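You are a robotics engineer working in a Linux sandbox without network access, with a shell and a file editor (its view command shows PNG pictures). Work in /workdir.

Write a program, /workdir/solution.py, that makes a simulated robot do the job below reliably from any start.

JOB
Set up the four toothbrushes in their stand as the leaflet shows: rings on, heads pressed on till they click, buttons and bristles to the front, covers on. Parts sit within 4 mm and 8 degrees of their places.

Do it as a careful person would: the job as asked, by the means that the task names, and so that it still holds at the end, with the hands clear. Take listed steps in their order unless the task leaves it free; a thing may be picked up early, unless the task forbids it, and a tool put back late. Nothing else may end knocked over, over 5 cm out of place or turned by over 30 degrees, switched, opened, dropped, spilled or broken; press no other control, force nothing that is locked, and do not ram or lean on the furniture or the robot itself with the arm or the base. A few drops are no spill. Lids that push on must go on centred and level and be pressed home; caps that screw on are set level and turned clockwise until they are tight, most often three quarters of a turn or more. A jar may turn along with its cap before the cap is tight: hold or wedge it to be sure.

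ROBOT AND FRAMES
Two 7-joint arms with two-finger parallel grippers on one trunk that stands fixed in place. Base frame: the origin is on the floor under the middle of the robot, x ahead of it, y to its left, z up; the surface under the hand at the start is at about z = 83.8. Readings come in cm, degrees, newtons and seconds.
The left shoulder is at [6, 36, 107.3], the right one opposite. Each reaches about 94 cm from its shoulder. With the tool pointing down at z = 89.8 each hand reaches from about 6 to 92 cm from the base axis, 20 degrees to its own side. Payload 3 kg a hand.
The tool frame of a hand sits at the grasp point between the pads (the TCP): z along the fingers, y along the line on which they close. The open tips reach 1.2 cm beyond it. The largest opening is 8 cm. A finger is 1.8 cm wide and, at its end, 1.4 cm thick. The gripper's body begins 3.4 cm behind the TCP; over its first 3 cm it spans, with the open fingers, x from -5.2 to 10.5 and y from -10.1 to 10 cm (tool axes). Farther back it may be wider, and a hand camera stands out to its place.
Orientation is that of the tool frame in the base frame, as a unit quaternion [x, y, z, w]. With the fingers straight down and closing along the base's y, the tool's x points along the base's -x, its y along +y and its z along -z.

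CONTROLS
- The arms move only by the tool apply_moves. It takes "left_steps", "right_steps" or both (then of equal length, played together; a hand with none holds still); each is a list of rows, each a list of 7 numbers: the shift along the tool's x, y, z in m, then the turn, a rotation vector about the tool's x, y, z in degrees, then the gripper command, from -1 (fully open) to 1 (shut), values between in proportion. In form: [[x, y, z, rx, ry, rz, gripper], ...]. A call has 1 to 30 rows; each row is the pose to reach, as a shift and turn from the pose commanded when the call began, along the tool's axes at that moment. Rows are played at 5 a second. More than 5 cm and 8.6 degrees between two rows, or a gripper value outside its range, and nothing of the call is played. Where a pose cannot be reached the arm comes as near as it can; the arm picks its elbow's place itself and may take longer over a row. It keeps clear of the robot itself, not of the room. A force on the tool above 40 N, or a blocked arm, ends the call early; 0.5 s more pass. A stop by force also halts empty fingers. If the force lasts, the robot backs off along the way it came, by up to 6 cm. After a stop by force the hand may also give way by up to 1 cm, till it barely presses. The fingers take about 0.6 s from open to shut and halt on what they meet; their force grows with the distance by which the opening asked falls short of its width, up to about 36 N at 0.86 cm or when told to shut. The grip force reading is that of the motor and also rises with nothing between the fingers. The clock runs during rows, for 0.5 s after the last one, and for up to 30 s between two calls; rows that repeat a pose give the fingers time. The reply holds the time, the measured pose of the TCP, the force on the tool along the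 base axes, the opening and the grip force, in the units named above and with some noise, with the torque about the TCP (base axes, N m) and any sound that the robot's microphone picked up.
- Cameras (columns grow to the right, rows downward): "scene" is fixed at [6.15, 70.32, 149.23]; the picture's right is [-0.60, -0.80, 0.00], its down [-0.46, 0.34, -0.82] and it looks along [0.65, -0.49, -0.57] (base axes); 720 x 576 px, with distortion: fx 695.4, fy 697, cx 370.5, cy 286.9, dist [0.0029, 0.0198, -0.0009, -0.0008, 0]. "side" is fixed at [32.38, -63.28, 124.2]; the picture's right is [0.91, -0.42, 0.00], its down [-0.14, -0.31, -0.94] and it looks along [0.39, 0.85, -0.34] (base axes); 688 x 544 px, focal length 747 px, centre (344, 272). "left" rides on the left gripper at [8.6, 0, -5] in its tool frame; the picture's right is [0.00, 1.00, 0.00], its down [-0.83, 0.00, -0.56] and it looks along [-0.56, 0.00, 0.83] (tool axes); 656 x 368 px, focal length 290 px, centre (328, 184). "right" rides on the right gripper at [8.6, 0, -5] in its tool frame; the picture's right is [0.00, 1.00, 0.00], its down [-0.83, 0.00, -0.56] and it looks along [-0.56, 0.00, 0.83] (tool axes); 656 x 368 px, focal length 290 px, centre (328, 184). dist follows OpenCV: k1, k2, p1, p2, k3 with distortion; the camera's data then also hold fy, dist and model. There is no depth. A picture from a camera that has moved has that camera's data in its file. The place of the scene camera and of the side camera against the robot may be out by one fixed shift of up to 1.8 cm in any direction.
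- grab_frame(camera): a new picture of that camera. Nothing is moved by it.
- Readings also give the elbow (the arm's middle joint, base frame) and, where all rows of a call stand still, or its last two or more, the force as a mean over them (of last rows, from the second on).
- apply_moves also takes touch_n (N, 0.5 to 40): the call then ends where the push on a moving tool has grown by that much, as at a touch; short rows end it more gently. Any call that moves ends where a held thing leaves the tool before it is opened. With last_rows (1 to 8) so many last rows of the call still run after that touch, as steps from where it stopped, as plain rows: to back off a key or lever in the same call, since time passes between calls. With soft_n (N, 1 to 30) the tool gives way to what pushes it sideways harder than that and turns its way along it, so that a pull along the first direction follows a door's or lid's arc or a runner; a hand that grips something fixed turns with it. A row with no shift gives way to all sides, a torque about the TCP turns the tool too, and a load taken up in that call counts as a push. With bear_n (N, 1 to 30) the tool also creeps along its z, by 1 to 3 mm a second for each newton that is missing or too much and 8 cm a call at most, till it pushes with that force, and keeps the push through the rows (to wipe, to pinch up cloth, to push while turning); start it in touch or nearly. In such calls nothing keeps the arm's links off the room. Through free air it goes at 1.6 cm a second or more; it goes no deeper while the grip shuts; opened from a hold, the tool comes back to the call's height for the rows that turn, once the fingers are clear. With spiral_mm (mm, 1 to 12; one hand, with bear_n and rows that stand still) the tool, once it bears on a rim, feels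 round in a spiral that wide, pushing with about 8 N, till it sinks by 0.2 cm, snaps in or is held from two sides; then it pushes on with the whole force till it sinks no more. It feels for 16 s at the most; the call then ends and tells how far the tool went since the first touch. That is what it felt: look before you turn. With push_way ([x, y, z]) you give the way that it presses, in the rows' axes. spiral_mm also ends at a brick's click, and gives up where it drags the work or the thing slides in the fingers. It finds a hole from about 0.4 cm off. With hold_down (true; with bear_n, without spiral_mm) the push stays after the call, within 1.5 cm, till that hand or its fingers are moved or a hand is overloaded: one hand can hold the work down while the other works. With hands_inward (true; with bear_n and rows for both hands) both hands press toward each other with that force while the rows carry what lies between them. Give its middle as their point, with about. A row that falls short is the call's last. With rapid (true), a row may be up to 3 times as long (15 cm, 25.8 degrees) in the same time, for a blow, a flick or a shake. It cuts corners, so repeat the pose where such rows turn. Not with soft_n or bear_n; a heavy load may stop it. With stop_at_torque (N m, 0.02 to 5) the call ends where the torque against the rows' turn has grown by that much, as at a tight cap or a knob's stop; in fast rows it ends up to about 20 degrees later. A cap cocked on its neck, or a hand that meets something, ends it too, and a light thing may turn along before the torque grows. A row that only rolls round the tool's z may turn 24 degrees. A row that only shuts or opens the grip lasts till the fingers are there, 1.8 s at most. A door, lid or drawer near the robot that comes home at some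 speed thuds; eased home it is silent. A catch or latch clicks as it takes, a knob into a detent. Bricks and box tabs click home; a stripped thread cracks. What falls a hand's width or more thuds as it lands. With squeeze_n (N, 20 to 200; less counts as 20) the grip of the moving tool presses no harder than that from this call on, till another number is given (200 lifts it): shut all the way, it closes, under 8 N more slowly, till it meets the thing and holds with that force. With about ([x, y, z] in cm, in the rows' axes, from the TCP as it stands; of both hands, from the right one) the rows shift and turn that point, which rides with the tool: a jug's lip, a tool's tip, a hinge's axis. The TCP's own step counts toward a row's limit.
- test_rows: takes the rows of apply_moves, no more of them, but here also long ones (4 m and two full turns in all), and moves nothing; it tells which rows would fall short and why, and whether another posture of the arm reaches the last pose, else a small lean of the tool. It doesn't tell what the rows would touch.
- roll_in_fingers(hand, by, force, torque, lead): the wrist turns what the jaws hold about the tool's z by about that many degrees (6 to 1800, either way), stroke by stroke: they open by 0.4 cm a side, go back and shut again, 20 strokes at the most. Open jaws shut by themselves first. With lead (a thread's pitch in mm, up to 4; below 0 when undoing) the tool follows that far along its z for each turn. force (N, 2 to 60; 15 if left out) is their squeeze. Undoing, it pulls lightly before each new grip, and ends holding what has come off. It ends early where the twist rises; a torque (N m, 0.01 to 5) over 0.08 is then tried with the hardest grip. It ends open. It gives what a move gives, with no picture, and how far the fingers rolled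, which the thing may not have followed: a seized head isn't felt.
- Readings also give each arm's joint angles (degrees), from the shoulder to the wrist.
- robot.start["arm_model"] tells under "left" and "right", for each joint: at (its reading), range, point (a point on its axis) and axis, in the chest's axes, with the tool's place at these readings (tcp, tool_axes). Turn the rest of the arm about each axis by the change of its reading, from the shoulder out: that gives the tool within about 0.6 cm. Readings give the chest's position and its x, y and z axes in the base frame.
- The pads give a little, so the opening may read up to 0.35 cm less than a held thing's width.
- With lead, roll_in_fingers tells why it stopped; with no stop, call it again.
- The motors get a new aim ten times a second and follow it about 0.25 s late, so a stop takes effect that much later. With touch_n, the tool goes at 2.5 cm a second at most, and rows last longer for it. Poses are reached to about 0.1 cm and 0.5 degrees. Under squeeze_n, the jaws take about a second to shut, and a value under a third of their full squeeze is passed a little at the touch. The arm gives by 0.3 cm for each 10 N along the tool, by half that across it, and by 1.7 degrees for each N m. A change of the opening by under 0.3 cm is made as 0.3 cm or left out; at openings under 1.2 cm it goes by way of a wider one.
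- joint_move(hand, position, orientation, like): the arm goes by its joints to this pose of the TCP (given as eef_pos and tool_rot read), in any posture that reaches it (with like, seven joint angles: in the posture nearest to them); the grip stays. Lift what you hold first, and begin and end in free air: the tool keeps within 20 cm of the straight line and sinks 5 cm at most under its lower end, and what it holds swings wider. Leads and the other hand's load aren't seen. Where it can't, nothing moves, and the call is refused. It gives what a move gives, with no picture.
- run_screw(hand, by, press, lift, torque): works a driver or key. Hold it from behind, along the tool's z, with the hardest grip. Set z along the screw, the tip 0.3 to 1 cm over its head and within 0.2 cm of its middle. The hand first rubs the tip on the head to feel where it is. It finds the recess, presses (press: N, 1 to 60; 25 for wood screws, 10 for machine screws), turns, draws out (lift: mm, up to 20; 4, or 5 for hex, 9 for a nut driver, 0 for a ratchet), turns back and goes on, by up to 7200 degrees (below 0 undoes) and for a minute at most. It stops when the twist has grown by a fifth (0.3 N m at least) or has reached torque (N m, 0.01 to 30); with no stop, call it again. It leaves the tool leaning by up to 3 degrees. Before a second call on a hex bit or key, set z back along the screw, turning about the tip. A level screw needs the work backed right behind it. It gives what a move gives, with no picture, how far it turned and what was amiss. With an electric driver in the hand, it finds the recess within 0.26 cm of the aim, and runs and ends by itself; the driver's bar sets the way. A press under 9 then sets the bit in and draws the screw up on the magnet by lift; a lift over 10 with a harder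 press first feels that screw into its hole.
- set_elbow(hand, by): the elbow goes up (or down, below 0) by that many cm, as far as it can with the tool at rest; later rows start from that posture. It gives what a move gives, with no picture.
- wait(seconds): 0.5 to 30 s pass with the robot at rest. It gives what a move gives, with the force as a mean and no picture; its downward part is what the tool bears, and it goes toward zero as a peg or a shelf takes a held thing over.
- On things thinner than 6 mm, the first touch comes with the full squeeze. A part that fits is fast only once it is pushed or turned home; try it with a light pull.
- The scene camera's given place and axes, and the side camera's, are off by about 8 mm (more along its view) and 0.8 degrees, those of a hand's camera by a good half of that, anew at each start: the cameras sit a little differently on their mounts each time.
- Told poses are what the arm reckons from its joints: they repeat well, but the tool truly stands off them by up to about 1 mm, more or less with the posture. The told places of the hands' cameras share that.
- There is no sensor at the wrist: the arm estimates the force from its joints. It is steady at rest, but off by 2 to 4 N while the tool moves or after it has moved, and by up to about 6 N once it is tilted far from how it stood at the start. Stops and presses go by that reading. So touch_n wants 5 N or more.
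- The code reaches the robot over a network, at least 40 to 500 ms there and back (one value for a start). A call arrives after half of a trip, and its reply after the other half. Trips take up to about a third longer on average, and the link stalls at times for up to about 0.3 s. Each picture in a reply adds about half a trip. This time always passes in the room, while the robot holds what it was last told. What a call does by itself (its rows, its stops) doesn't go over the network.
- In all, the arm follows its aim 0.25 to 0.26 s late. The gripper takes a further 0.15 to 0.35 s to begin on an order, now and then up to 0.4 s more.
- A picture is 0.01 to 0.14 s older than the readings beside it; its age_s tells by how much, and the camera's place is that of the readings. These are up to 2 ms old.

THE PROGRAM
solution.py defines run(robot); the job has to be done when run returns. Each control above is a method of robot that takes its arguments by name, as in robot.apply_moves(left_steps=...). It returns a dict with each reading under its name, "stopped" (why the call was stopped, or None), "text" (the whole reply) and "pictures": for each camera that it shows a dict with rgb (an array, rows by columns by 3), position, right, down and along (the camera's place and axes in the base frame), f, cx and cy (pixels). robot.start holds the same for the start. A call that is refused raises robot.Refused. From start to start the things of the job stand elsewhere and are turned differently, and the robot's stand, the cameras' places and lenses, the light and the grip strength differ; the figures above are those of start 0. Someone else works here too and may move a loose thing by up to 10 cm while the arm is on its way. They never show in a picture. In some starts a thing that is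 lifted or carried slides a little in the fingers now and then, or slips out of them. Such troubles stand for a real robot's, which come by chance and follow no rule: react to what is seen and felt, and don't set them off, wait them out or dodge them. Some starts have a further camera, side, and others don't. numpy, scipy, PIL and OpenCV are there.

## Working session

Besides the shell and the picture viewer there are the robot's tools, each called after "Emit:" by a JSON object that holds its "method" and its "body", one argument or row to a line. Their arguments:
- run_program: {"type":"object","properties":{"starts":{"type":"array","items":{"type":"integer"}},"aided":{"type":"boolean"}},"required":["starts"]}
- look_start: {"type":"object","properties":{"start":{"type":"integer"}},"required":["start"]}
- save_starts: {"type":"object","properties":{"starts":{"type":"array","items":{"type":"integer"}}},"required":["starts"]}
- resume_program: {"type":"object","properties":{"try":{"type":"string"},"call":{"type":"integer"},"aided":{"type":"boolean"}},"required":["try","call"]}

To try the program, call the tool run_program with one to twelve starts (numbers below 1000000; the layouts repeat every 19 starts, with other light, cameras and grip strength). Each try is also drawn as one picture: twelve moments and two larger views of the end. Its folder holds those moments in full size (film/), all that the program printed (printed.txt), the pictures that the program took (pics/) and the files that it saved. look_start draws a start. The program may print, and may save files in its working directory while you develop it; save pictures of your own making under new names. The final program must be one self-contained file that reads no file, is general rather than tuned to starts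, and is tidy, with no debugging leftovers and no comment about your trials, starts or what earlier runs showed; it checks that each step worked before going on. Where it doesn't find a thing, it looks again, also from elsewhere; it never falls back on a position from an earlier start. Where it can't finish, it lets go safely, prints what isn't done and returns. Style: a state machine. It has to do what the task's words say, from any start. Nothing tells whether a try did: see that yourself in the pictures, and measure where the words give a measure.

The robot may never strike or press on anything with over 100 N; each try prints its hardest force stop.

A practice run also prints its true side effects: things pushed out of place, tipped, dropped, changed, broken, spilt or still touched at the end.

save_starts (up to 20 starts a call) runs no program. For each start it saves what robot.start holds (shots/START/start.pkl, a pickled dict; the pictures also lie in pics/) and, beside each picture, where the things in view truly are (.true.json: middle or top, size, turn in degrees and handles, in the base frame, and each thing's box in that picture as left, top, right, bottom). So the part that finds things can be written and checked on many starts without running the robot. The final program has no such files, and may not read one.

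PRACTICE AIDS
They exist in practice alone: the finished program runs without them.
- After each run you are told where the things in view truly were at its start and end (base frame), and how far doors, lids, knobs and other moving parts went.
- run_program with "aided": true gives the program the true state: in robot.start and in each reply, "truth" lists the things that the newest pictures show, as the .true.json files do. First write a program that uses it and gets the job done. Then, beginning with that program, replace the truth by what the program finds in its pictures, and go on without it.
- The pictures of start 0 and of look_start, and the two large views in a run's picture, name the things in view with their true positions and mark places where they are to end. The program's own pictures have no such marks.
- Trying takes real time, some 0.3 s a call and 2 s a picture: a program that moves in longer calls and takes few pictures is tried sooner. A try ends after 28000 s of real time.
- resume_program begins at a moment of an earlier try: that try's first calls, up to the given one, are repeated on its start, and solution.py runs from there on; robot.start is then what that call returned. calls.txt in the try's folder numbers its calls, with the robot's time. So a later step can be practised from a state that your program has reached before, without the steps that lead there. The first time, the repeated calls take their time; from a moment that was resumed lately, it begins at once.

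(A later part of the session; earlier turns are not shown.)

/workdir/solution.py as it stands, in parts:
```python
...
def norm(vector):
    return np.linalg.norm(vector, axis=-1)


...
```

Emit:
{"method": "run_program", "body": {
  "starts": [105,106,107,108,109,110,111,112,113,114]
}}

```text
start 105: the program ran to its end; ended at 897 s after 346 calls; force stops 0; side effects: none; picture: runs/043_start105/film.png
truly, at the start (base frame, cm): toothbrush stand middle [78.1, 11.6, 85.6], turned -98.0 degrees; teal toothbrush handle middle [76.1, 35.4, 92.0], turned -90.0 degrees; yellow marker ring middle [67.1, 42.0, 85.0], turned -90.0 degrees; blue brush cover middle [68.3, -4.8, 85.8], turned -92.0 degrees; black toothbrush handle middle [76.1, 48.6, 92.0], turned -90.0 degrees; red marker ring middle [67.9, 27.0, 85.0], turned 150.0 degrees; blue brush cover middle [68.1, -11.4, 85.8], turned -92.0 degrees; pink toothbrush handle middle [76.1, 28.8, 92.0], turned -90.0 degrees; green marker ring middle [66.7, 50.5, 85.0], turned 48.0 degrees; blue brush cover middle [67.8, -18.0, 85.8], turned -92.0 degrees; purple toothbrush handle middle [76.1, 42.0, 92.0], turned -90.0 degrees; orange marker ring middle [67.1, 35.4, 85.0], turned -90.0 degrees; blue brush cover middle [67.6, -24.6, 85.8], turned -92.0 degrees; white brush head middle [77.2, -5.1, 88.2], turned -92.0 degrees; white brush head middle [77.0, -11.8, 88.2], turned -52.0 degrees; white brush head middle [76.7, -18.3, 88.2], turned -122.0 degrees
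truly, at the end (base frame, cm): toothbrush stand middle [78.1, 11.6, 85.6], turned -98.0 degrees; teal toothbrush handle middle [79.0, 19.0, 92.1], turned -98.0 degrees; yellow marker ring middle [79.0, 19.0, 97.1], turned -111.0 degrees; blue brush cover middle [78.7, 19.0, 103.8], turned -98.0 degrees; black toothbrush handle middle [78.5, 14.1, 92.1], turned -97.0 degrees; red marker ring middle [78.5, 14.1, 97.1], turned 166.0 degrees; blue brush cover middle [77.4, 9.1, 103.8], turned -98.0 degrees; pink toothbrush handle middle [77.7, 9.1, 92.1], turned -98.0 degrees; green marker ring middle [77.7, 9.0, 97.1], turned 84.0 degrees; blue brush cover middle [78.2, 14.1, 103.8], turned -98.0 degrees; purple toothbrush handle middle [77.0, 4.2, 92.1], turned -98.0 degrees; orange marker ring middle [77.0, 4.2, 97.1], turned -107.0 degrees; blue brush cover middle [76.8, 4.2, 103.8], turned 171.0 degrees; white brush head middle [78.9, 19.0, 101.1], turned -99.0 degrees; white brush head middle [78.4, 14.1, 101.1], turned -97.0 degrees; white brush head middle [77.6, 9.1, 101.1], turned -99.0 degrees
Setback: the pink handle slid in the fingers.
All four brushes are set up.

start 106: the program ran to its end; ended at 874 s after 303 calls; force stops 0; side effects: none; picture: runs/043_start106/film.png
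truly, at the start (base frame, cm): toothbrush stand middle [73.8, 26.5, 85.6], turned -98.0 degrees; teal toothbrush handle middle [79.7, 49.8, 92.0], turned -93.0 degrees; yellow marker ring middle [71.1, 56.9, 85.0], turned -93.0 degrees; blue brush cover middle [69.4, 7.7, 85.8], turned -94.0 degrees; black toothbrush handle middle [80.4, 63.0, 92.0], turned -93.0 degrees; red marker ring middle [68.8, 42.1, 85.0], turned -107.0 degrees; blue brush cover middle [68.9, 1.1, 85.8], turned -94.0 degrees; pink toothbrush handle middle [79.3, 43.2, 92.0], turned -93.0 degrees; green marker ring middle [71.4, 63.5, 85.0], turned -93.0 degrees; blue brush cover middle [68.4, -5.5, 85.8], turned -94.0 degrees; purple toothbrush handle middle [80.0, 56.4, 92.0], turned -93.0 degrees; orange marker ring middle [70.7, 50.3, 85.0], turned -93.0 degrees; blue brush cover middle [68.0, -12.1, 85.8], turned -94.0 degrees; white brush head middle [78.3, 7.0, 88.2], turned -94.0 degrees; white brush head middle [77.8, 0.4, 88.2], turned -54.0 degrees; white brush head middle [77.4, -6.1, 88.2], turned -124.0 degrees
truly, at the end (base frame, cm): toothbrush stand middle [73.8, 26.5, 85.6], turned -98.0 degrees; teal toothbrush handle middle [74.8, 34.0, 92.1], turned -98.0 degrees; yellow marker ring middle [74.8, 33.9, 97.1], turned -123.0 degrees; blue brush cover middle [73.9, 29.1, 103.8], turned -98.0 degrees; black toothbrush handle middle [74.2, 29.1, 92.1], turned -97.0 degrees; red marker ring middle [74.3, 29.1, 97.1], turned 175.0 degrees; blue brush cover middle [72.5, 19.2, 103.8], turned -97.0 degrees; pink toothbrush handle middle [73.5, 24.0, 92.1], turned -97.0 degrees; green marker ring middle [73.5, 24.0, 97.1], turned -117.0 degrees; blue brush cover middle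 [74.4, 34.0, 103.8], turned -98.0 degrees; purple toothbrush handle middle [72.8, 19.1, 92.1], turned -97.0 degrees; orange marker ring middle [72.8, 19.1, 97.1], turned -113.0 degrees; blue brush cover middle [73.2, 24.0, 103.8], turned -98.0 degrees; white brush head middle [74.1, 29.1, 101.1], turned -98.0 degrees; white brush head middle [74.7, 34.0, 101.1], turned -98.0 degrees; white brush head middle [73.5, 24.0, 101.1], turned -98.0 degrees
All four brushes are set up.

start 107: the program ran to its end; ended at 883 s after 343 calls; force stops 0; side effects: none; picture: runs/043_start107/film.png
truly, at the start (base frame, cm): toothbrush stand middle [74.6, 21.4, 85.6], turned -60.0 degrees; teal toothbrush handle middle [76.5, 50.1, 92.0], turned -87.0 degrees; yellow marker ring middle [67.2, 56.2, 85.0], turned -87.0 degrees; blue brush cover middle [70.6, 3.3, 85.8], turned -93.0 degrees; black toothbrush handle middle [75.8, 63.3, 92.0], turned -87.0 degrees; red marker ring middle [67.9, 43.0, 85.0], turned -87.0 degrees; blue brush cover middle [70.2, -3.3, 85.8], turned -93.0 degrees; pink toothbrush handle middle [76.9, 43.5, 92.0], turned -87.0 degrees; green marker ring middle [66.2, 60.6, 85.0], turned 110.0 degrees; blue brush cover middle [67.8, -11.1, 85.8], turned -55.0 degrees; purple toothbrush handle middle [76.1, 56.7, 92.0], turned -87.0 degrees; orange marker ring middle [65.7, 48.7, 85.0], turned -16.0 degrees; blue brush cover middle [68.0, -18.2, 85.8], turned 133.0 degrees; white brush head middle [79.5, 2.8, 88.2], turned -93.0 degrees; white brush head middle [79.2, -3.8, 88.2], turned -53.0 degrees; white brush head middle [78.8, -10.3, 88.2], turned -123.0 degrees
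truly, at the end (base frame, cm): toothbrush stand middle [74.6, 21.4, 85.6], turned -60.0 degrees; teal toothbrush handle middle [70.9, 27.9, 92.1], turned -59.0 degrees; yellow marker ring middle [70.9, 27.9, 97.1], turned -104.0 degrees; blue brush cover middle [70.6, 27.8, 103.8], turned -60.0 degrees; black toothbrush handle middle [73.4, 23.6, 92.1], turned -59.0 degrees; red marker ring middle [73.4, 23.6, 97.1], turned -102.0 degrees; blue brush cover middle [73.1, 23.4, 103.8], turned -149.0 degrees; pink toothbrush handle middle [75.8, 19.3, 92.1], turned -60.0 degrees; green marker ring middle [75.8, 19.3, 97.1], turned 42.0 degrees; blue brush cover middle [75.5, 19.2, 103.8], turned 30.0 degrees; purple toothbrush handle middle [78.5, 15.0, 92.1], turned -59.0 degrees; orange marker ring middle [78.5, 15.0, 97.1], turned -47.0 degrees; blue brush cover middle [78.2, 14.8, 103.8], turned -151.0 degrees; white brush head middle [70.8, 27.9, 101.1], turned -60.0 degrees; white brush head middle [75.7, 19.3, 101.1], turned -59.0 degrees; white brush head middle [73.4, 23.5, 101.1], turned -59.0 degrees
All four brushes are set up.

start 108: the program ran to its end; ended at 759 s after 304 calls; force stops 0; side effects: none; picture: runs/043_start108/film.png
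truly, at the start (base frame, cm): toothbrush stand middle [73.2, 12.2, 85.6], turned -108.0 degrees; teal toothbrush handle middle [76.0, 39.9, 92.0], turned -87.0 degrees; yellow marker ring middle [66.7, 46.1, 85.0], turned -87.0 degrees; blue brush cover middle [71.4, -6.7, 85.8], turned -77.0 degrees; black toothbrush handle middle [75.3, 53.1, 92.0], turned -87.0 degrees; red marker ring middle [67.3, 32.9, 85.0], turned -87.0 degrees; blue brush cover middle [69.5, -11.5, 85.8], turned -95.0 degrees; pink toothbrush handle middle [76.3, 33.3, 92.0], turned -87.0 degrees; green marker ring middle [66.4, 52.7, 85.0], turned -87.0 degrees; blue brush cover middle [70.6, -19.6, 85.8], turned 160.0 degrees; purple toothbrush handle middle [75.7, 46.5, 92.0], turned -87.0 degrees; orange marker ring middle [67.0, 39.5, 85.0], turned -87.0 degrees; blue brush cover middle [68.2, -24.6, 85.8], turned -95.0 degrees; white brush head middle [79.0, -5.7, 88.2], turned -95.0 degrees; white brush head middle [78.3, -12.4, 88.2], turned -55.0 degrees; white brush head middle [77.7, -18.8, 88.2], turned -125.0 degrees
truly, at the end (base frame, cm): toothbrush stand middle [73.2, 12.2, 85.6], turned -108.0 degrees; teal toothbrush handle middle [75.4, 19.3, 92.1], turned -107.0 degrees; yellow marker ring middle [75.4, 19.3, 97.1], turned -110.0 degrees; blue brush cover middle [75.2, 19.4, 103.8], turned -108.0 degrees; black toothbrush handle middle [74.0, 14.6, 92.1], turned -107.0 degrees; red marker ring middle [74.0, 14.6, 97.1], turned -98.0 degrees; blue brush cover middle [72.1, 9.9, 103.8], turned -108.0 degrees; pink toothbrush handle middle [72.4, 9.8, 92.1], turned -107.0 degrees; green marker ring middle [72.4, 9.9, 97.1], turned -123.0 degrees; blue brush cover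 middle [73.6, 14.7, 103.8], turned 163.0 degrees; purple toothbrush handle middle [71.0, 5.0, 92.1], turned -107.0 degrees; orange marker ring middle [71.0, 5.1, 97.1], turned -115.0 degrees; blue brush cover middle [70.6, 5.0, 103.8], turned -107.0 degrees; white brush head middle [75.3, 19.3, 101.1], turned -107.0 degrees; white brush head middle [73.9, 14.7, 101.1], turned -108.0 degrees; white brush head middle [72.3, 9.9, 101.1], turned -108.0 degrees
All four brushes are set up.

start 109: the program ran to its end; ended at 889 s after 378 calls; force stops 0; side effects: none; picture: runs/043_start109/film.png
truly, at the start (base frame, cm): toothbrush stand middle [81.8, 17.9, 85.6], turned -90.0 degrees; teal toothbrush handle middle [80.5, 43.3, 92.0], turned -90.0 degrees; yellow marker ring middle [73.1, 51.1, 85.0], turned -20.0 degrees; blue brush cover middle [74.6, 0.1, 85.8], turned -89.0 degrees; black toothbrush handle middle [80.5, 56.5, 92.0], turned -90.0 degrees; red marker ring middle [71.5, 36.7, 85.0], turned -90.0 degrees; blue brush cover middle [74.7, -6.5, 85.8], turned -89.0 degrees; pink toothbrush handle middle [80.5, 36.7, 92.0], turned -90.0 degrees; green marker ring middle [72.9, 58.1, 85.0], turned 66.0 degrees; blue brush cover middle [74.7, -13.1, 85.8], turned -89.0 degrees; purple toothbrush handle middle [80.5, 49.9, 92.0], turned -90.0 degrees; orange marker ring middle [71.5, 43.3, 85.0], turned -90.0 degrees; blue brush cover middle [74.8, -19.7, 85.8], turned -89.0 degrees; white brush head middle [83.5, 0.2, 88.2], turned -89.0 degrees; white brush head middle [83.6, -6.4, 88.2], turned -49.0 degrees; white brush head middle [83.7, -13.0, 88.2], turned -119.0 degrees
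truly, at the end (base frame, cm): toothbrush stand middle [81.8, 17.9, 85.6], turned -90.0 degrees; teal toothbrush handle middle [81.9, 25.4, 92.1], turned -90.0 degrees; yellow marker ring middle [81.9, 25.4, 97.1], turned -53.0 degrees; blue brush cover middle [81.6, 10.4, 103.8], turned -90.0 degrees; black toothbrush handle middle [81.8, 20.4, 92.1], turned -90.0 degrees; red marker ring middle [81.8, 20.4, 97.1], turned -103.0 degrees; blue brush cover middle [81.4, 25.4, 103.8], turned -89.0 degrees; pink toothbrush handle middle [81.9, 15.4, 92.1], turned -90.0 degrees; green marker ring middle [81.9, 15.4, 97.1], turned 20.0 degrees; blue brush cover middle [81.6, 15.4, 103.8], turned -89.0 degrees; purple toothbrush handle middle [81.9, 10.4, 92.1], turned -90.0 degrees; orange marker ring middle [81.8, 10.4, 97.1], turned -97.0 degrees; blue brush cover middle [81.5, 20.4, 103.8], turned 1.0 degrees; white brush head middle [81.8, 10.4, 101.1], turned -89.0 degrees; white brush head middle [81.7, 20.4, 101.1], turned -90.0 degrees; white brush head middle [81.8, 25.4, 101.1], turned -89.0 degrees
All four brushes are set up.

start 110: the program ran to its end; ended at 797 s after 319 calls; force stops 0; side effects: none; picture: runs/043_start110/film.png
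truly, at the start (base frame, cm): toothbrush stand middle [80.5, 5.0, 85.6], turned -91.0 degrees; teal toothbrush handle middle [82.1, 30.9, 92.0], turned -86.0 degrees; yellow marker ring middle [72.7, 36.8, 85.0], turned -86.0 degrees; blue brush cover middle [73.1, -12.9, 85.8], turned -81.0 degrees; black toothbrush handle middle [81.2, 44.0, 92.0], turned -86.0 degrees; red marker ring middle [73.7, 23.6, 85.0], turned -86.0 degrees; blue brush cover middle [74.1, -19.4, 85.8], turned -81.0 degrees; pink toothbrush handle middle [82.6, 24.3, 92.0], turned -86.0 degrees; green marker ring middle [74.1, 43.0, 85.0], turned -155.0 degrees; blue brush cover middle [75.1, -25.9, 85.8], turned -81.0 degrees; purple toothbrush handle middle [81.7, 37.5, 92.0], turned -86.0 degrees; orange marker ring middle [73.2, 30.2, 85.0], turned -86.0 degrees; blue brush cover middle [78.0, -34.1, 85.8], turned 52.0 degrees; white brush head middle [81.9, -11.5, 88.2], turned -81.0 degrees; white brush head middle [82.9, -18.1, 88.2], turned -41.0 degrees; white brush head middle [83.9, -24.5, 88.2], turned -111.0 degrees
truly, at the end (base frame, cm): toothbrush stand middle [80.5, 5.0, 85.6], turned -91.0 degrees; teal toothbrush handle middle [80.8, 12.5, 92.1], turned -91.0 degrees; yellow marker ring middle [80.8, 12.4, 97.1], turned -108.0 degrees; blue brush cover middle [80.4, 12.5, 103.8], turned -91.0 degrees; black toothbrush handle middle [80.6, 7.5, 92.1], turned -91.0 degrees; red marker ring middle [80.5, 7.5, 97.1], turned -85.0 degrees; blue brush cover middle [80.1, 2.5, 103.8], turned 178.0 degrees; pink toothbrush handle middle [80.5, 2.6, 92.1], turned -91.0 degrees; green marker ring middle [80.5, 2.5, 97.1], turned -153.0 degrees; blue brush cover middle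 [80.1, -2.4, 103.8], turned 178.0 degrees; purple toothbrush handle middle [80.3, -2.5, 92.1], turned -92.0 degrees; orange marker ring middle [80.2, -2.5, 97.1], turned -151.0 degrees; blue brush cover middle [80.4, 7.6, 103.8], turned -1.0 degrees; white brush head middle [80.7, 12.5, 101.1], turned -90.0 degrees; white brush head middle [80.5, 7.5, 101.1], turned -91.0 degrees; white brush head middle [80.4, 2.6, 101.1], turned -91.0 degrees
All four brushes are set up.

start 111: the program ran to its end; ended at 858 s after 313 calls; force stops 0; side effects: none; picture: runs/043_start111/film.png
truly, at the start (base frame, cm): toothbrush stand middle [73.0, 6.6, 85.6], turned -116.0 degrees; teal toothbrush handle middle [76.3, 31.1, 92.0], turned -96.0 degrees; yellow marker ring middle [68.1, 38.7, 85.0], turned -96.0 degrees; blue brush cover middle [71.4, -10.2, 85.8], turned -89.0 degrees; black toothbrush handle middle [77.7, 44.2, 92.0], turned -96.0 degrees; red marker ring middle [66.6, 25.6, 85.0], turned -96.0 degrees; blue brush cover middle [71.5, -16.8, 85.8], turned -89.0 degrees; pink toothbrush handle middle [75.6, 24.6, 92.0], turned -96.0 degrees; green marker ring middle [68.8, 45.2, 85.0], turned -96.0 degrees; blue brush cover middle [71.6, -23.4, 85.8], turned -89.0 degrees; purple toothbrush handle middle [77.0, 37.7, 92.0], turned -96.0 degrees; orange marker ring middle [67.3, 32.1, 85.0], turned -96.0 degrees; blue brush cover middle [71.6, -30.0, 85.8], turned -89.0 degrees; white brush head middle [80.4, -10.1, 88.2], turned -89.0 degrees; white brush head middle [80.4, -16.8, 88.2], turned -49.0 degrees; white brush head middle [80.5, -23.3, 88.2], turned -119.0 degrees
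truly, at the end (base frame, cm): toothbrush stand middle [73.0, 6.6, 85.6], turned -116.0 degrees; teal toothbrush handle middle [76.4, 13.3, 92.1], turned -116.0 degrees; yellow marker ring middle [76.4, 13.3, 97.1], turned -116.0 degrees; blue brush cover middle [69.4, 0.0, 103.8], turned -116.0 degrees; black toothbrush handle middle [74.1, 8.8, 92.1], turned -116.0 degrees; red marker ring middle [74.1, 8.8, 97.1], turned -92.0 degrees; blue brush cover middle [76.2, 13.4, 103.8], turned -117.0 degrees; pink toothbrush handle middle [72.0, 4.3, 92.1], turned -117.0 degrees; green marker ring middle [71.9, 4.3, 97.1], turned -132.0 degrees; blue brush cover middle [73.8, 8.9, 103.8], turned -26.0 degrees; purple toothbrush handle middle [69.7, -0.2, 92.1], turned -116.0 degrees; orange marker ring middle [69.7, -0.1, 97.1], turned -120.0 degrees; blue brush cover middle [71.6, 4.4, 103.8], turned -25.0 degrees; white brush head middle [74.0, 8.9, 101.1], turned -116.0 degrees; white brush head middle [76.3, 13.3, 101.1], turned -116.0 degrees; white brush head middle [71.9, 4.4, 101.1], turned -116.0 degrees
All four brushes are set up.

start 112: the program ran to its end; ended at 787 s after 320 calls; force stops 0; side effects: none; picture: runs/043_start112/film.png
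truly, at the start (base frame, cm): toothbrush stand middle [78.5, 11.9, 85.6], turned -76.0 degrees; teal toothbrush handle middle [82.4, 35.2, 92.0], turned -101.0 degrees; yellow marker ring middle [74.9, 43.4, 85.0], turned -101.0 degrees; blue brush cover middle [74.1, -6.8, 85.8], turned -86.0 degrees; black toothbrush handle middle [85.0, 48.2, 92.0], turned -101.0 degrees; red marker ring middle [70.6, 29.7, 85.0], turned -50.0 degrees; blue brush cover middle [74.6, -13.3, 85.8], turned -86.0 degrees; pink toothbrush handle middle [81.1, 28.7, 92.0], turned -101.0 degrees; green marker ring middle [76.1, 49.9, 85.0], turned -101.0 degrees; blue brush cover middle [75.1, -19.9, 85.8], turned -86.0 degrees; purple toothbrush handle middle [83.7, 41.7, 92.0], turned -101.0 degrees; orange marker ring middle [71.4, 35.6, 85.0], turned -143.0 degrees; blue brush cover middle [75.6, -26.5, 85.8], turned -86.0 degrees; white brush head middle [83.0, -6.1, 88.2], turned -86.0 degrees; white brush head middle [83.5, -12.7, 88.2], turned -46.0 degrees; white brush head middle [84.0, -19.2, 88.2], turned -116.0 degrees
truly, at the end (base frame, cm): toothbrush stand middle [78.5, 11.9, 85.6], turned -76.0 degrees; teal toothbrush handle middle [76.7, 19.2, 92.1], turned -77.0 degrees; yellow marker ring middle [76.7, 19.2, 97.1], turned -133.0 degrees; blue brush cover middle [77.5, 14.2, 103.8], turned -76.0 degrees; black toothbrush handle middle [77.8, 14.3, 92.1], turned -77.0 degrees; red marker ring middle [77.8, 14.3, 97.1], turned -72.0 degrees; blue brush cover middle [76.4, 19.1, 103.8], turned -76.0 degrees; pink toothbrush handle middle [79.1, 9.5, 92.1], turned -76.0 degrees; green marker ring middle [79.1, 9.5, 97.1], turned -123.0 degrees; blue brush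 cover middle [80.0, 4.6, 103.8], turned -166.0 degrees; purple toothbrush handle middle [80.2, 4.6, 92.1], turned -76.0 degrees; orange marker ring middle [80.2, 4.7, 97.1], turned -180.0 degrees; blue brush cover middle [78.9, 9.4, 103.8], turned -166.0 degrees; white brush head middle [77.7, 14.2, 101.1], turned -75.0 degrees; white brush head middle [76.6, 19.2, 101.1], turned -77.0 degrees; white brush head middle [80.1, 4.6, 101.1], turned -76.0 degrees
All four brushes are set up.

start 113: the program ran to its end; ended at 885 s after 365 calls; force stops 0; side effects: none; picture: runs/043_start113/film.png
truly, at the start (base frame, cm): toothbrush stand middle [83.3, 6.0, 85.6], turned -82.0 degrees; teal toothbrush handle middle [82.2, 30.9, 92.0], turned -93.0 degrees; yellow marker ring middle [73.6, 37.9, 85.0], turned -93.0 degrees; blue brush cover middle [75.5, -10.8, 85.8], turned -89.0 degrees; black toothbrush handle middle [82.9, 44.0, 92.0], turned -93.0 degrees; red marker ring middle [72.8, 24.8, 85.0], turned -93.0 degrees; blue brush cover middle [75.6, -17.4, 85.8], turned -89.0 degrees; pink toothbrush handle middle [81.8, 24.3, 92.0], turned -93.0 degrees; green marker ring middle [73.9, 44.5, 85.0], turned -93.0 degrees; blue brush cover middle [75.7, -24.0, 85.8], turned -89.0 degrees; purple toothbrush handle middle [82.6, 37.4, 92.0], turned -93.0 degrees; orange marker ring middle [73.2, 31.4, 85.0], turned -93.0 degrees; blue brush cover middle [74.0, -29.0, 85.8], turned -6.0 degrees; white brush head middle [84.4, -10.7, 88.2], turned -89.0 degrees; white brush head middle [84.5, -17.4, 88.2], turned -49.0 degrees; white brush head middle [84.6, -23.9, 88.2], turned -119.0 degrees
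truly, at the end (base frame, cm): toothbrush stand middle [83.3, 6.0, 85.6], turned -82.0 degrees; teal toothbrush handle middle [82.3, 13.4, 92.1], turned -82.0 degrees; yellow marker ring middle [82.3, 13.4, 97.1], turned -113.0 degrees; blue brush cover middle [81.9, 13.3, 103.8], turned -80.0 degrees; black toothbrush handle middle [82.9, 8.4, 92.1], turned -85.0 degrees; red marker ring middle [82.9, 8.3, 97.1], turned -106.0 degrees; blue brush cover middle [82.6, 8.4, 103.8], turned -82.0 degrees; pink toothbrush handle middle [83.6, 3.5, 92.1], turned -82.0 degrees; green marker ring middle [83.6, 3.4, 97.1], turned -86.0 degrees; blue brush cover middle [83.3, 3.4, 103.8], turned -173.0 degrees; purple toothbrush handle middle [84.2, -1.5, 92.1], turned -82.0 degrees; orange marker ring middle [84.2, -1.5, 97.1], turned -153.0 degrees; blue brush cover middle [84.0, -1.5, 103.8], turned -83.0 degrees; white brush head middle [83.5, 3.4, 101.1], turned -83.0 degrees; white brush head middle [82.2, 13.3, 101.1], turned -78.0 degrees; white brush head middle [84.2, -1.5, 101.1], turned -84.0 degrees
Setback: the teal handle slid in the fingers.
All four brushes are set up.

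start 114: the program ran to its end; ended at 792 s after 316 calls; force stops 0; side effects: none; picture: runs/043_start114/film.png
truly, at the start (base frame, cm): toothbrush stand middle [68.2, 21.4, 85.6], turned -124.0 degrees; teal toothbrush handle middle [74.4, 46.4, 92.0], turned -89.0 degrees; yellow marker ring middle [65.3, 52.8, 85.0], turned -89.0 degrees; blue brush cover middle [66.3, 1.3, 85.8], turned -91.0 degrees; black toothbrush handle middle [74.1, 59.6, 92.0], turned -89.0 degrees; red marker ring middle [65.5, 39.6, 85.0], turned -89.0 degrees; blue brush cover middle [66.2, -5.3, 85.8], turned -91.0 degrees; pink toothbrush handle middle [74.5, 39.8, 92.0], turned -89.0 degrees; green marker ring middle [65.1, 59.4, 85.0], turned -89.0 degrees; blue brush cover middle [65.0, -13.8, 85.8], turned 74.0 degrees; purple toothbrush handle middle [74.2, 53.0, 92.0], turned -89.0 degrees; orange marker ring middle [65.4, 46.2, 85.0], turned -89.0 degrees; blue brush cover middle [66.1, -18.5, 85.8], turned -91.0 degrees; white brush head middle [75.2, 1.2, 88.2], turned -91.0 degrees; white brush head middle [75.2, -5.5, 88.2], turned -51.0 degrees; white brush head middle [75.1, -12.0, 88.2], turned -121.0 degrees
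truly, at the end (base frame, cm): toothbrush stand middle [68.2, 21.4, 85.6], turned -124.0 degrees; teal toothbrush handle middle [72.4, 27.7, 92.1], turned -124.0 degrees; yellow marker ring middle [72.3, 27.7, 97.1], turned -114.0 degrees; blue brush cover middle [69.4, 23.6, 103.8], turned -34.0 degrees; black toothbrush handle middle [69.6, 23.5, 92.1], turned -123.0 degrees; red marker ring middle [69.6, 23.5, 97.1], turned -108.0 degrees; blue brush cover middle [72.1, 27.8, 103.8], turned -124.0 degrees; pink toothbrush handle middle [66.9, 19.3, 92.1], turned -124.0 degrees; green marker ring middle [66.9, 19.3, 97.1], turned -136.0 degrees; blue brush cover middle [66.6, 19.5, 103.8], turned 57.0 degrees; purple toothbrush handle middle [64.1, 15.1, 92.1], turned -124.0 degrees; orange marker ring middle [64.1, 15.2, 97.1], turned -125.0 degrees; blue brush cover middle [63.8, 15.2, 103.8], turned -123.0 degrees; white brush head middle [72.3, 27.7, 101.1], turned -124.0 degrees; white brush head middle [66.8, 19.3, 101.1], turned -124.0 degrees; white brush head middle [69.5, 23.5, 101.1], turned -124.0 degrees
All four brushes are set up.
```

```bash
cd /workdir; cp solution.py dev/fallback_043.py; ls runs/043_start105 runs/043_start105/film; cat dev/truth.py | head -30; cat > dev/judge.py <<'E'
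"""judge.py: reads lines 'start; standx standy yaw; handle x y z yaw *4; ...' from the pasted end truths"""
import re,sys,numpy as np
def wrap(a,p=360): return (a+p/2)%p-p/2
for line in sys.stdin:
    if not line.strip(): continue
    n,rest=line.split(':',1)
    T=[(m[1].strip(),np.array(eval(m[2])),float(m[3])) for m in re.finditer(r'([a-z ]+) (\[[^\]]+\]) (-?\d+)',rest)]
    s=T[0]; a=np.radians(s[2]+90); fr=-np.array([np.cos(a),np.sin(a)]); left=np.array([-np.sin(a),np.cos(a)])
    seats=[s[1][:2]+left*y for y in (7.5,2.5,-2.5,-7.5)]
    want={'teal':0,'black':1,'pink':2,'purple':3,'yellow':0,'red':1,'green':2,'orange':3}; w={}
    for name,p,yaw in T[1:]:
        kind='handle' if name in('teal','black','pink','purple') else 'ring' if name in want else name
        off={'cover':0.3,'head':0.07}.get(kind,0)*fr; z={'handle':92.1,'ring':97.1,'head':101.1,'cover':103.8}[kind]
        d=[np.linalg.norm([*(p[:2]-q-off),p[2]-z]) for q in seats]; k=want.get(name,int(np.argmin(d)))
        e=0 if kind=='ring' else abs(wrap(yaw-s[2],90 if kind=='cover' else 360))
        w.setdefault(kind,[]).append((k,d[k],e))
    print(n,' '.join(f"{k} n{len({x[0] for x in v})} {10*max(x[1] for x in v):.1f}mm {max(x[2] for x in v):.0f}deg" for k,v in w.items()))
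E
python3 dev/judge.py <<'E'
105: stand [78.1,11.6,85.6] -98; teal [79.0,19.0,92.1] -98; yellow [79.0,19.0,97.1] -111; cover [78.7,19.0,103.8] -98; black [78.5,14.1,92.1] -97; red [78.5,14.1,97.1] 166; cover [77.4,9.1,103.8] -98; pink [77.7,9.1,92.1] -98; green [77.7,9.0,97.1] 84; cover [78.2,14.1,103.8] -98; purple [77.0,4.2,92.1] -98; orange [77.0,4.2,97.1] -107; cover [76.8,4.2,103.8] 171; head [78.9,19.0,101.1] -99; head [78.4,14.1,101.1] -97; head [77.6,9.1,101.1] -99
106: stand [73.8,26.5,85.6] -98; teal [74.8,34.0,92.1] -98; yellow [74.8,33.9,97.1] -123; cover [73.9,29.1,103.8] -98; black [74.2,29.1,92.1] -97; red [74.3,29.1,97.1] 175; cover [72.5,19.2,103.8] -97; pink [73.5,24.0,92.1] -97; green [73.5,24.0,97.1] -117; cover [74.4,34.0,103.8] -98; purple [72.8,19.1,92.1] -97; orange [72.8,19.1,97.1] -113; cover [73.2,24.0,103.8] -98; head [74.1,29.1,101.1] -98; head [74.7,34.0,101.1] -98; head [73.5,24.0,101.1] -98
107: stand [74.6,21.4,85.6] -60; teal [70.9,27.9,92.1] -59; yellow [70.9,27.9,97.1] -104; cover [70.6,27.8,103.8] -60; black [73.4,23.6,92.1] -59; red [73.4,23.6,97.1] -102; cover [73.1,23.4,103.8] -149; pink [75.8,19.3,92.1] -60; green [75.8,19.3,97.1] 42; cover [75.5,19.2,103.8] 30; purple [78.5,15.0,92.1] -59; orange [78.5,15.0,97.1] -47; cover [78.2,14.8,103.8] -151; head [70.8,27.9,101.1] -60; head [75.7,19.3,101.1] -59; head [73.4,23.5,101.1] -59
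108: stand [73.2,12.2,85.6] -108; teal [75.4,19.3,92.1] -107; yellow [75.4,19.3,97.1] -110; cover [75.2,19.4,103.8] -108; black [74.0,14.6,92.1] -107; red [74.0,14.6,97.1] -98; cover [72.1,9.9,103.8] -108; pink [72.4,9.8,92.1] -107; green [72.4,9.9,97.1] -123; cover [73.6,14.7,103.8] 163; purple [71.0,5.0,92.1] -107; orange [71.0,5.1,97.1] -115; cover [70.6,5.0,103.8] -107; head [75.3,19.3,101.1] -107; head [73.9,14.7,101.1] -108; head [72.3,9.9,101.1] -108
109: stand [81.8,17.9,85.6] -90; teal [81.9,25.4,92.1] -90; yellow [81.9,25.4,97.1] -53; cover [81.6,10.4,103.8] -90; black [81.8,20.4,92.1] -90; red [81.8,20.4,97.1] -103; cover [81.4,25.4,103.8] -89; pink [81.9,15.4,92.1] -90; green [81.9,15.4,97.1] 20; cover [81.6,15.4,103.8] -89; purple [81.9,10.4,92.1] -90; orange [81.8,10.4,97.1] -97; cover [81.5,20.4,103.8] 1; head [81.8,10.4,101.1] -89; head [81.7,20.4,101.1] -90; head [81.8,25.4,101.1] -89
110: stand [80.5,5.0,85.6] -91; teal [80.8,12.5,92.1] -91; yellow [80.8,12.4,97.1] -108; cover [80.4,12.5,103.8] -91; black [80.6,7.5,92.1] -91; red [80.5,7.5,97.1] -85; cover [80.1,2.5,103.8] 178; pink [80.5,2.6,92.1] -91; green [80.5,2.5,97.1] -153; cover [80.1,-2.4,103.8] 178; purple [80.3,-2.5,92.1] -92; orange [80.2,-2.5,97.1] -151; cover [80.4,7.6,103.8] -1; head [80.7,12.5,101.1] -90; head [80.5,7.5,101.1] -91; head [80.4,2.6,101.1] -91
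111: stand [73.0,6.6,85.6] -116; teal [76.4,13.3,92.1] -116; yellow [76.4,13.3,97.1] -116; cover [69.4,0.0,103.8] -116; black [74.1,8.8,92.1] -116; red [74.1,8.8,97.1] -92; cover [76.2,13.4,103.8] -117; pink [72.0,4.3,92.1] -117; green [71.9,4.3,97.1] -132; cover [73.8,8.9,103.8] -26; purple [69.7,-0.2,92.1] -116; orange [69.7,-0.1,97.1] -120; cover [71.6,4.4,103.8] -25; head [74.0,8.9,101.1] -116; head [76.3,13.3,101.1] -116; head [71.9,4.4,101.1] -116
112: stand [78.5,11.9,85.6] -76; teal [76.7,19.2,92.1] -77; yellow [76.7,19.2,97.1] -133; cover [77.5,14.2,103.8] -76; black [77.8,14.3,92.1] -77; red [77.8,14.3,97.1] -72; cover [76.4,19.1,103.8] -76; pink [79.1,9.5,92.1] -76; green [79.1,9.5,97.1] -123; cover [80.0,4.6,103.8] -166; purple [80.2,4.6,92.1] -76; orange [80.2,4.7,97.1] -180; cover [78.9,9.4,103.8] -166; head [77.7,14.2,101.1] -75; head [76.6,19.2,101.1] -77; head [80.1,4.6,101.1] -76
113: stand [83.3,6.0,85.6] -82; teal [82.3,13.4,92.1] -82; yellow [82.3,13.4,97.1] -113; cover [81.9,13.3,103.8] -80; black [82.9,8.4,92.1] -85; red [82.9,8.3,97.1] -106; cover [82.6,8.4,103.8] -82; pink [83.6,3.5,92.1] -82; green [83.6,3.4,97.1] -86; cover [83.3,3.4,103.8] -173; purple [84.2,-1.5,92.1] -82; orange [84.2,-1.5,97.1] -153; cover [84.0,-1.5,103.8] -83; head [83.5,3.4,101.1] -83; head [82.2,13.3,101.1] -78; head [84.2,-1.5,101.1] -84
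114: stand [68.2,21.4,85.6] -124; teal [72.4,27.7,92.1] -124; yellow [72.3,27.7,97.1] -114; cover [69.4,23.6,103.8] -34; black [69.6,23.5,92.1] -123; red [69.6,23.5,97.1] -108; cover [72.1,27.8,103.8] -124; pink [66.9,19.3,92.1] -124; green [66.9,19.3,97.1] -136; cover [66.6,19.5,103.8] 57; purple [64.1,15.1,92.1] -124; orange [64.1,15.2,97.1] -125; cover [63.8,15.2,103.8] -123; head [72.3,27.7,101.1] -124; head [66.8,19.3,101.1] -124; head [69.5,23.5,101.1] -124
E
```

```text
runs/043_start105:
calls.txt
film
film.png
pics
printed.txt
solution.py

runs/043_start105/film:
00_0s.png
01_41s.png
02_101s.png
03_128s.png
04_162s.png
05_226s.png
06_308s.png
07_388s.png
08_485s.png
09_601s.png
10_756s.png
11_897s.png
import json,glob,pickle
def things(s):
    out={}
    for f in glob.glob(f'/workdir/shots/{s}/pics/*.true.json'):
        for t in json.load(open(f))['things']:
            out[(t['name'],tuple(t['centre']))]=t
    return sorted(out.values(),key=lambda t:(t['name'].split()[-1],t['centre'][1]))
if __name__=='__main__':
    for s in range(19):
        st=pickle.load(open(f'/workdir/shots/{s}/start.pkl','rb'))
        print('==',s,st['left_eef_pos'],st['right_eef_pos'],st['chest position'],list(st['pictures']),[ (round(p['f']),p['rgb'].shape[:2],p.get('model')) for p in st['pictures'].values()])
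        for t in things(s):
            print('   ',t['name'],t['centre'],t['size'],t['yaw'],t['tilt'],t['foot_top_z'], {k:v for k,v in t.items() if k not in('name','centre','size','yaw','tilt','foot_top_z','box')} or '')
105 handle n4 1.5mm 1deg ring n4 1.5mm 0deg cover n4 1.6mm 1deg head n3 1.8mm 1deg
106 handle n4 1.3mm 1deg ring n4 2.0mm 0deg cover n4 1.5mm 1deg head n3 1.2mm 0deg
107 handle n4 1.8mm 1deg ring n4 1.8mm 0deg cover n4 1.5mm 1deg head n3 1.3mm 1deg
108 handle n4 1.4mm 1deg ring n4 1.2mm 0deg cover n4 1.6mm 1deg head n3 1.6mm 1deg
109 handle n4 1.0mm 0deg ring n4 1.0mm 0deg cover n4 1.0mm 1deg head n3 0.7mm 1deg
110 handle n4 1.7mm 1deg ring n4 2.0mm 0deg cover n4 1.8mm 1deg head n3 1.4mm 1deg
111 handle n4 1.2mm 1deg ring n4 1.2mm 0deg cover n4 2.0mm 1deg head n3 1.0mm 0deg
112 handle n4 1.2mm 1deg ring n4 1.4mm 0deg cover n4 1.2mm 0deg head n3 1.7mm 1deg
113 handle n4 1.6mm 3deg ring n4 1.8mm 0deg cover n4 1.0mm 2deg head n3 1.4mm 4deg
114 handle n4 1.2mm 1deg ring n4 1.2mm 0deg cover n4 1.6mm 1deg head n3 0.9mm 0deg
```

View /workdir/runs/043_start113/film.png

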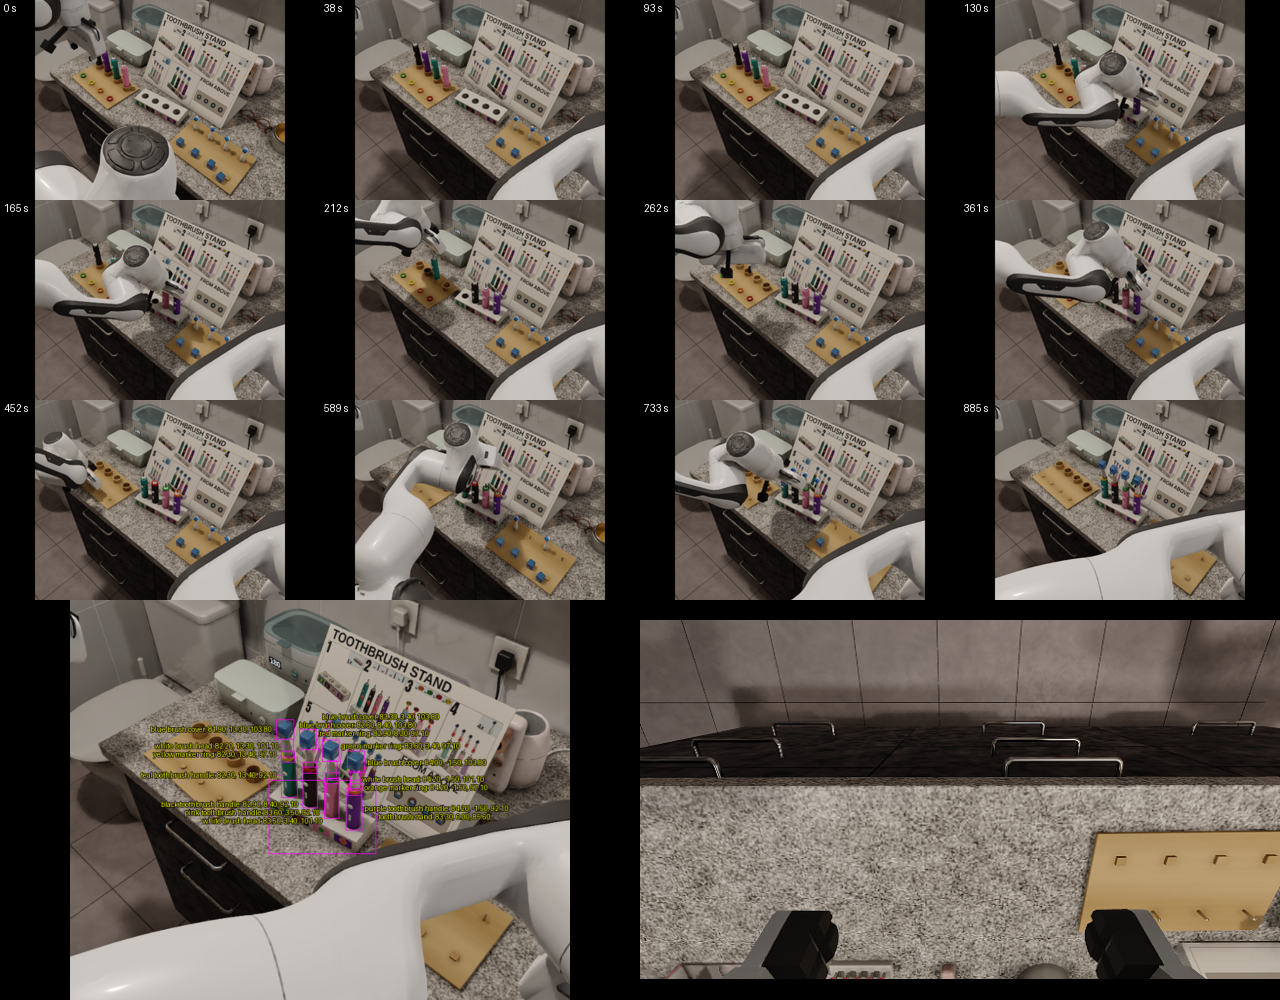

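```bash
cd /workdir; grep -m3 cover dev/truth.txt; ls runs/043_start107/pics | grep png | tail -3; python3 - <<'E'
import cv2,glob,numpy as np
ims=[]
for s in (107,114):
    f=sorted(glob.glob(f'/workdir/runs/043_start{s}/pics/*.png'))[-1]
    ims.append(cv2.resize(cv2.imread(f),None,fx=1.8,fy=1.8,interpolation=cv2.INTER_CUBIC))
w=min(i.shape[1] for i in ims)
cv2.imwrite('/tmp/v.png',np.vstack([i[:,:w] for i in ims]))
E
```

```text
    blue brush cover [66.1, -18.5, 85.8] [2.3, 2.3, 2.5] -91.0 0 [84.6, 87.1] 
    blue brush cover [65.0, -13.8, 85.8] [2.3, 2.3, 2.5] 74.0 0 [84.6, 87.1] 
    blue brush cover [66.2, -5.3, 85.8] [2.3, 2.3, 2.5] -91.0 0 [84.6, 87.1] 
376_left.png
381_left.png
385_right.png
```

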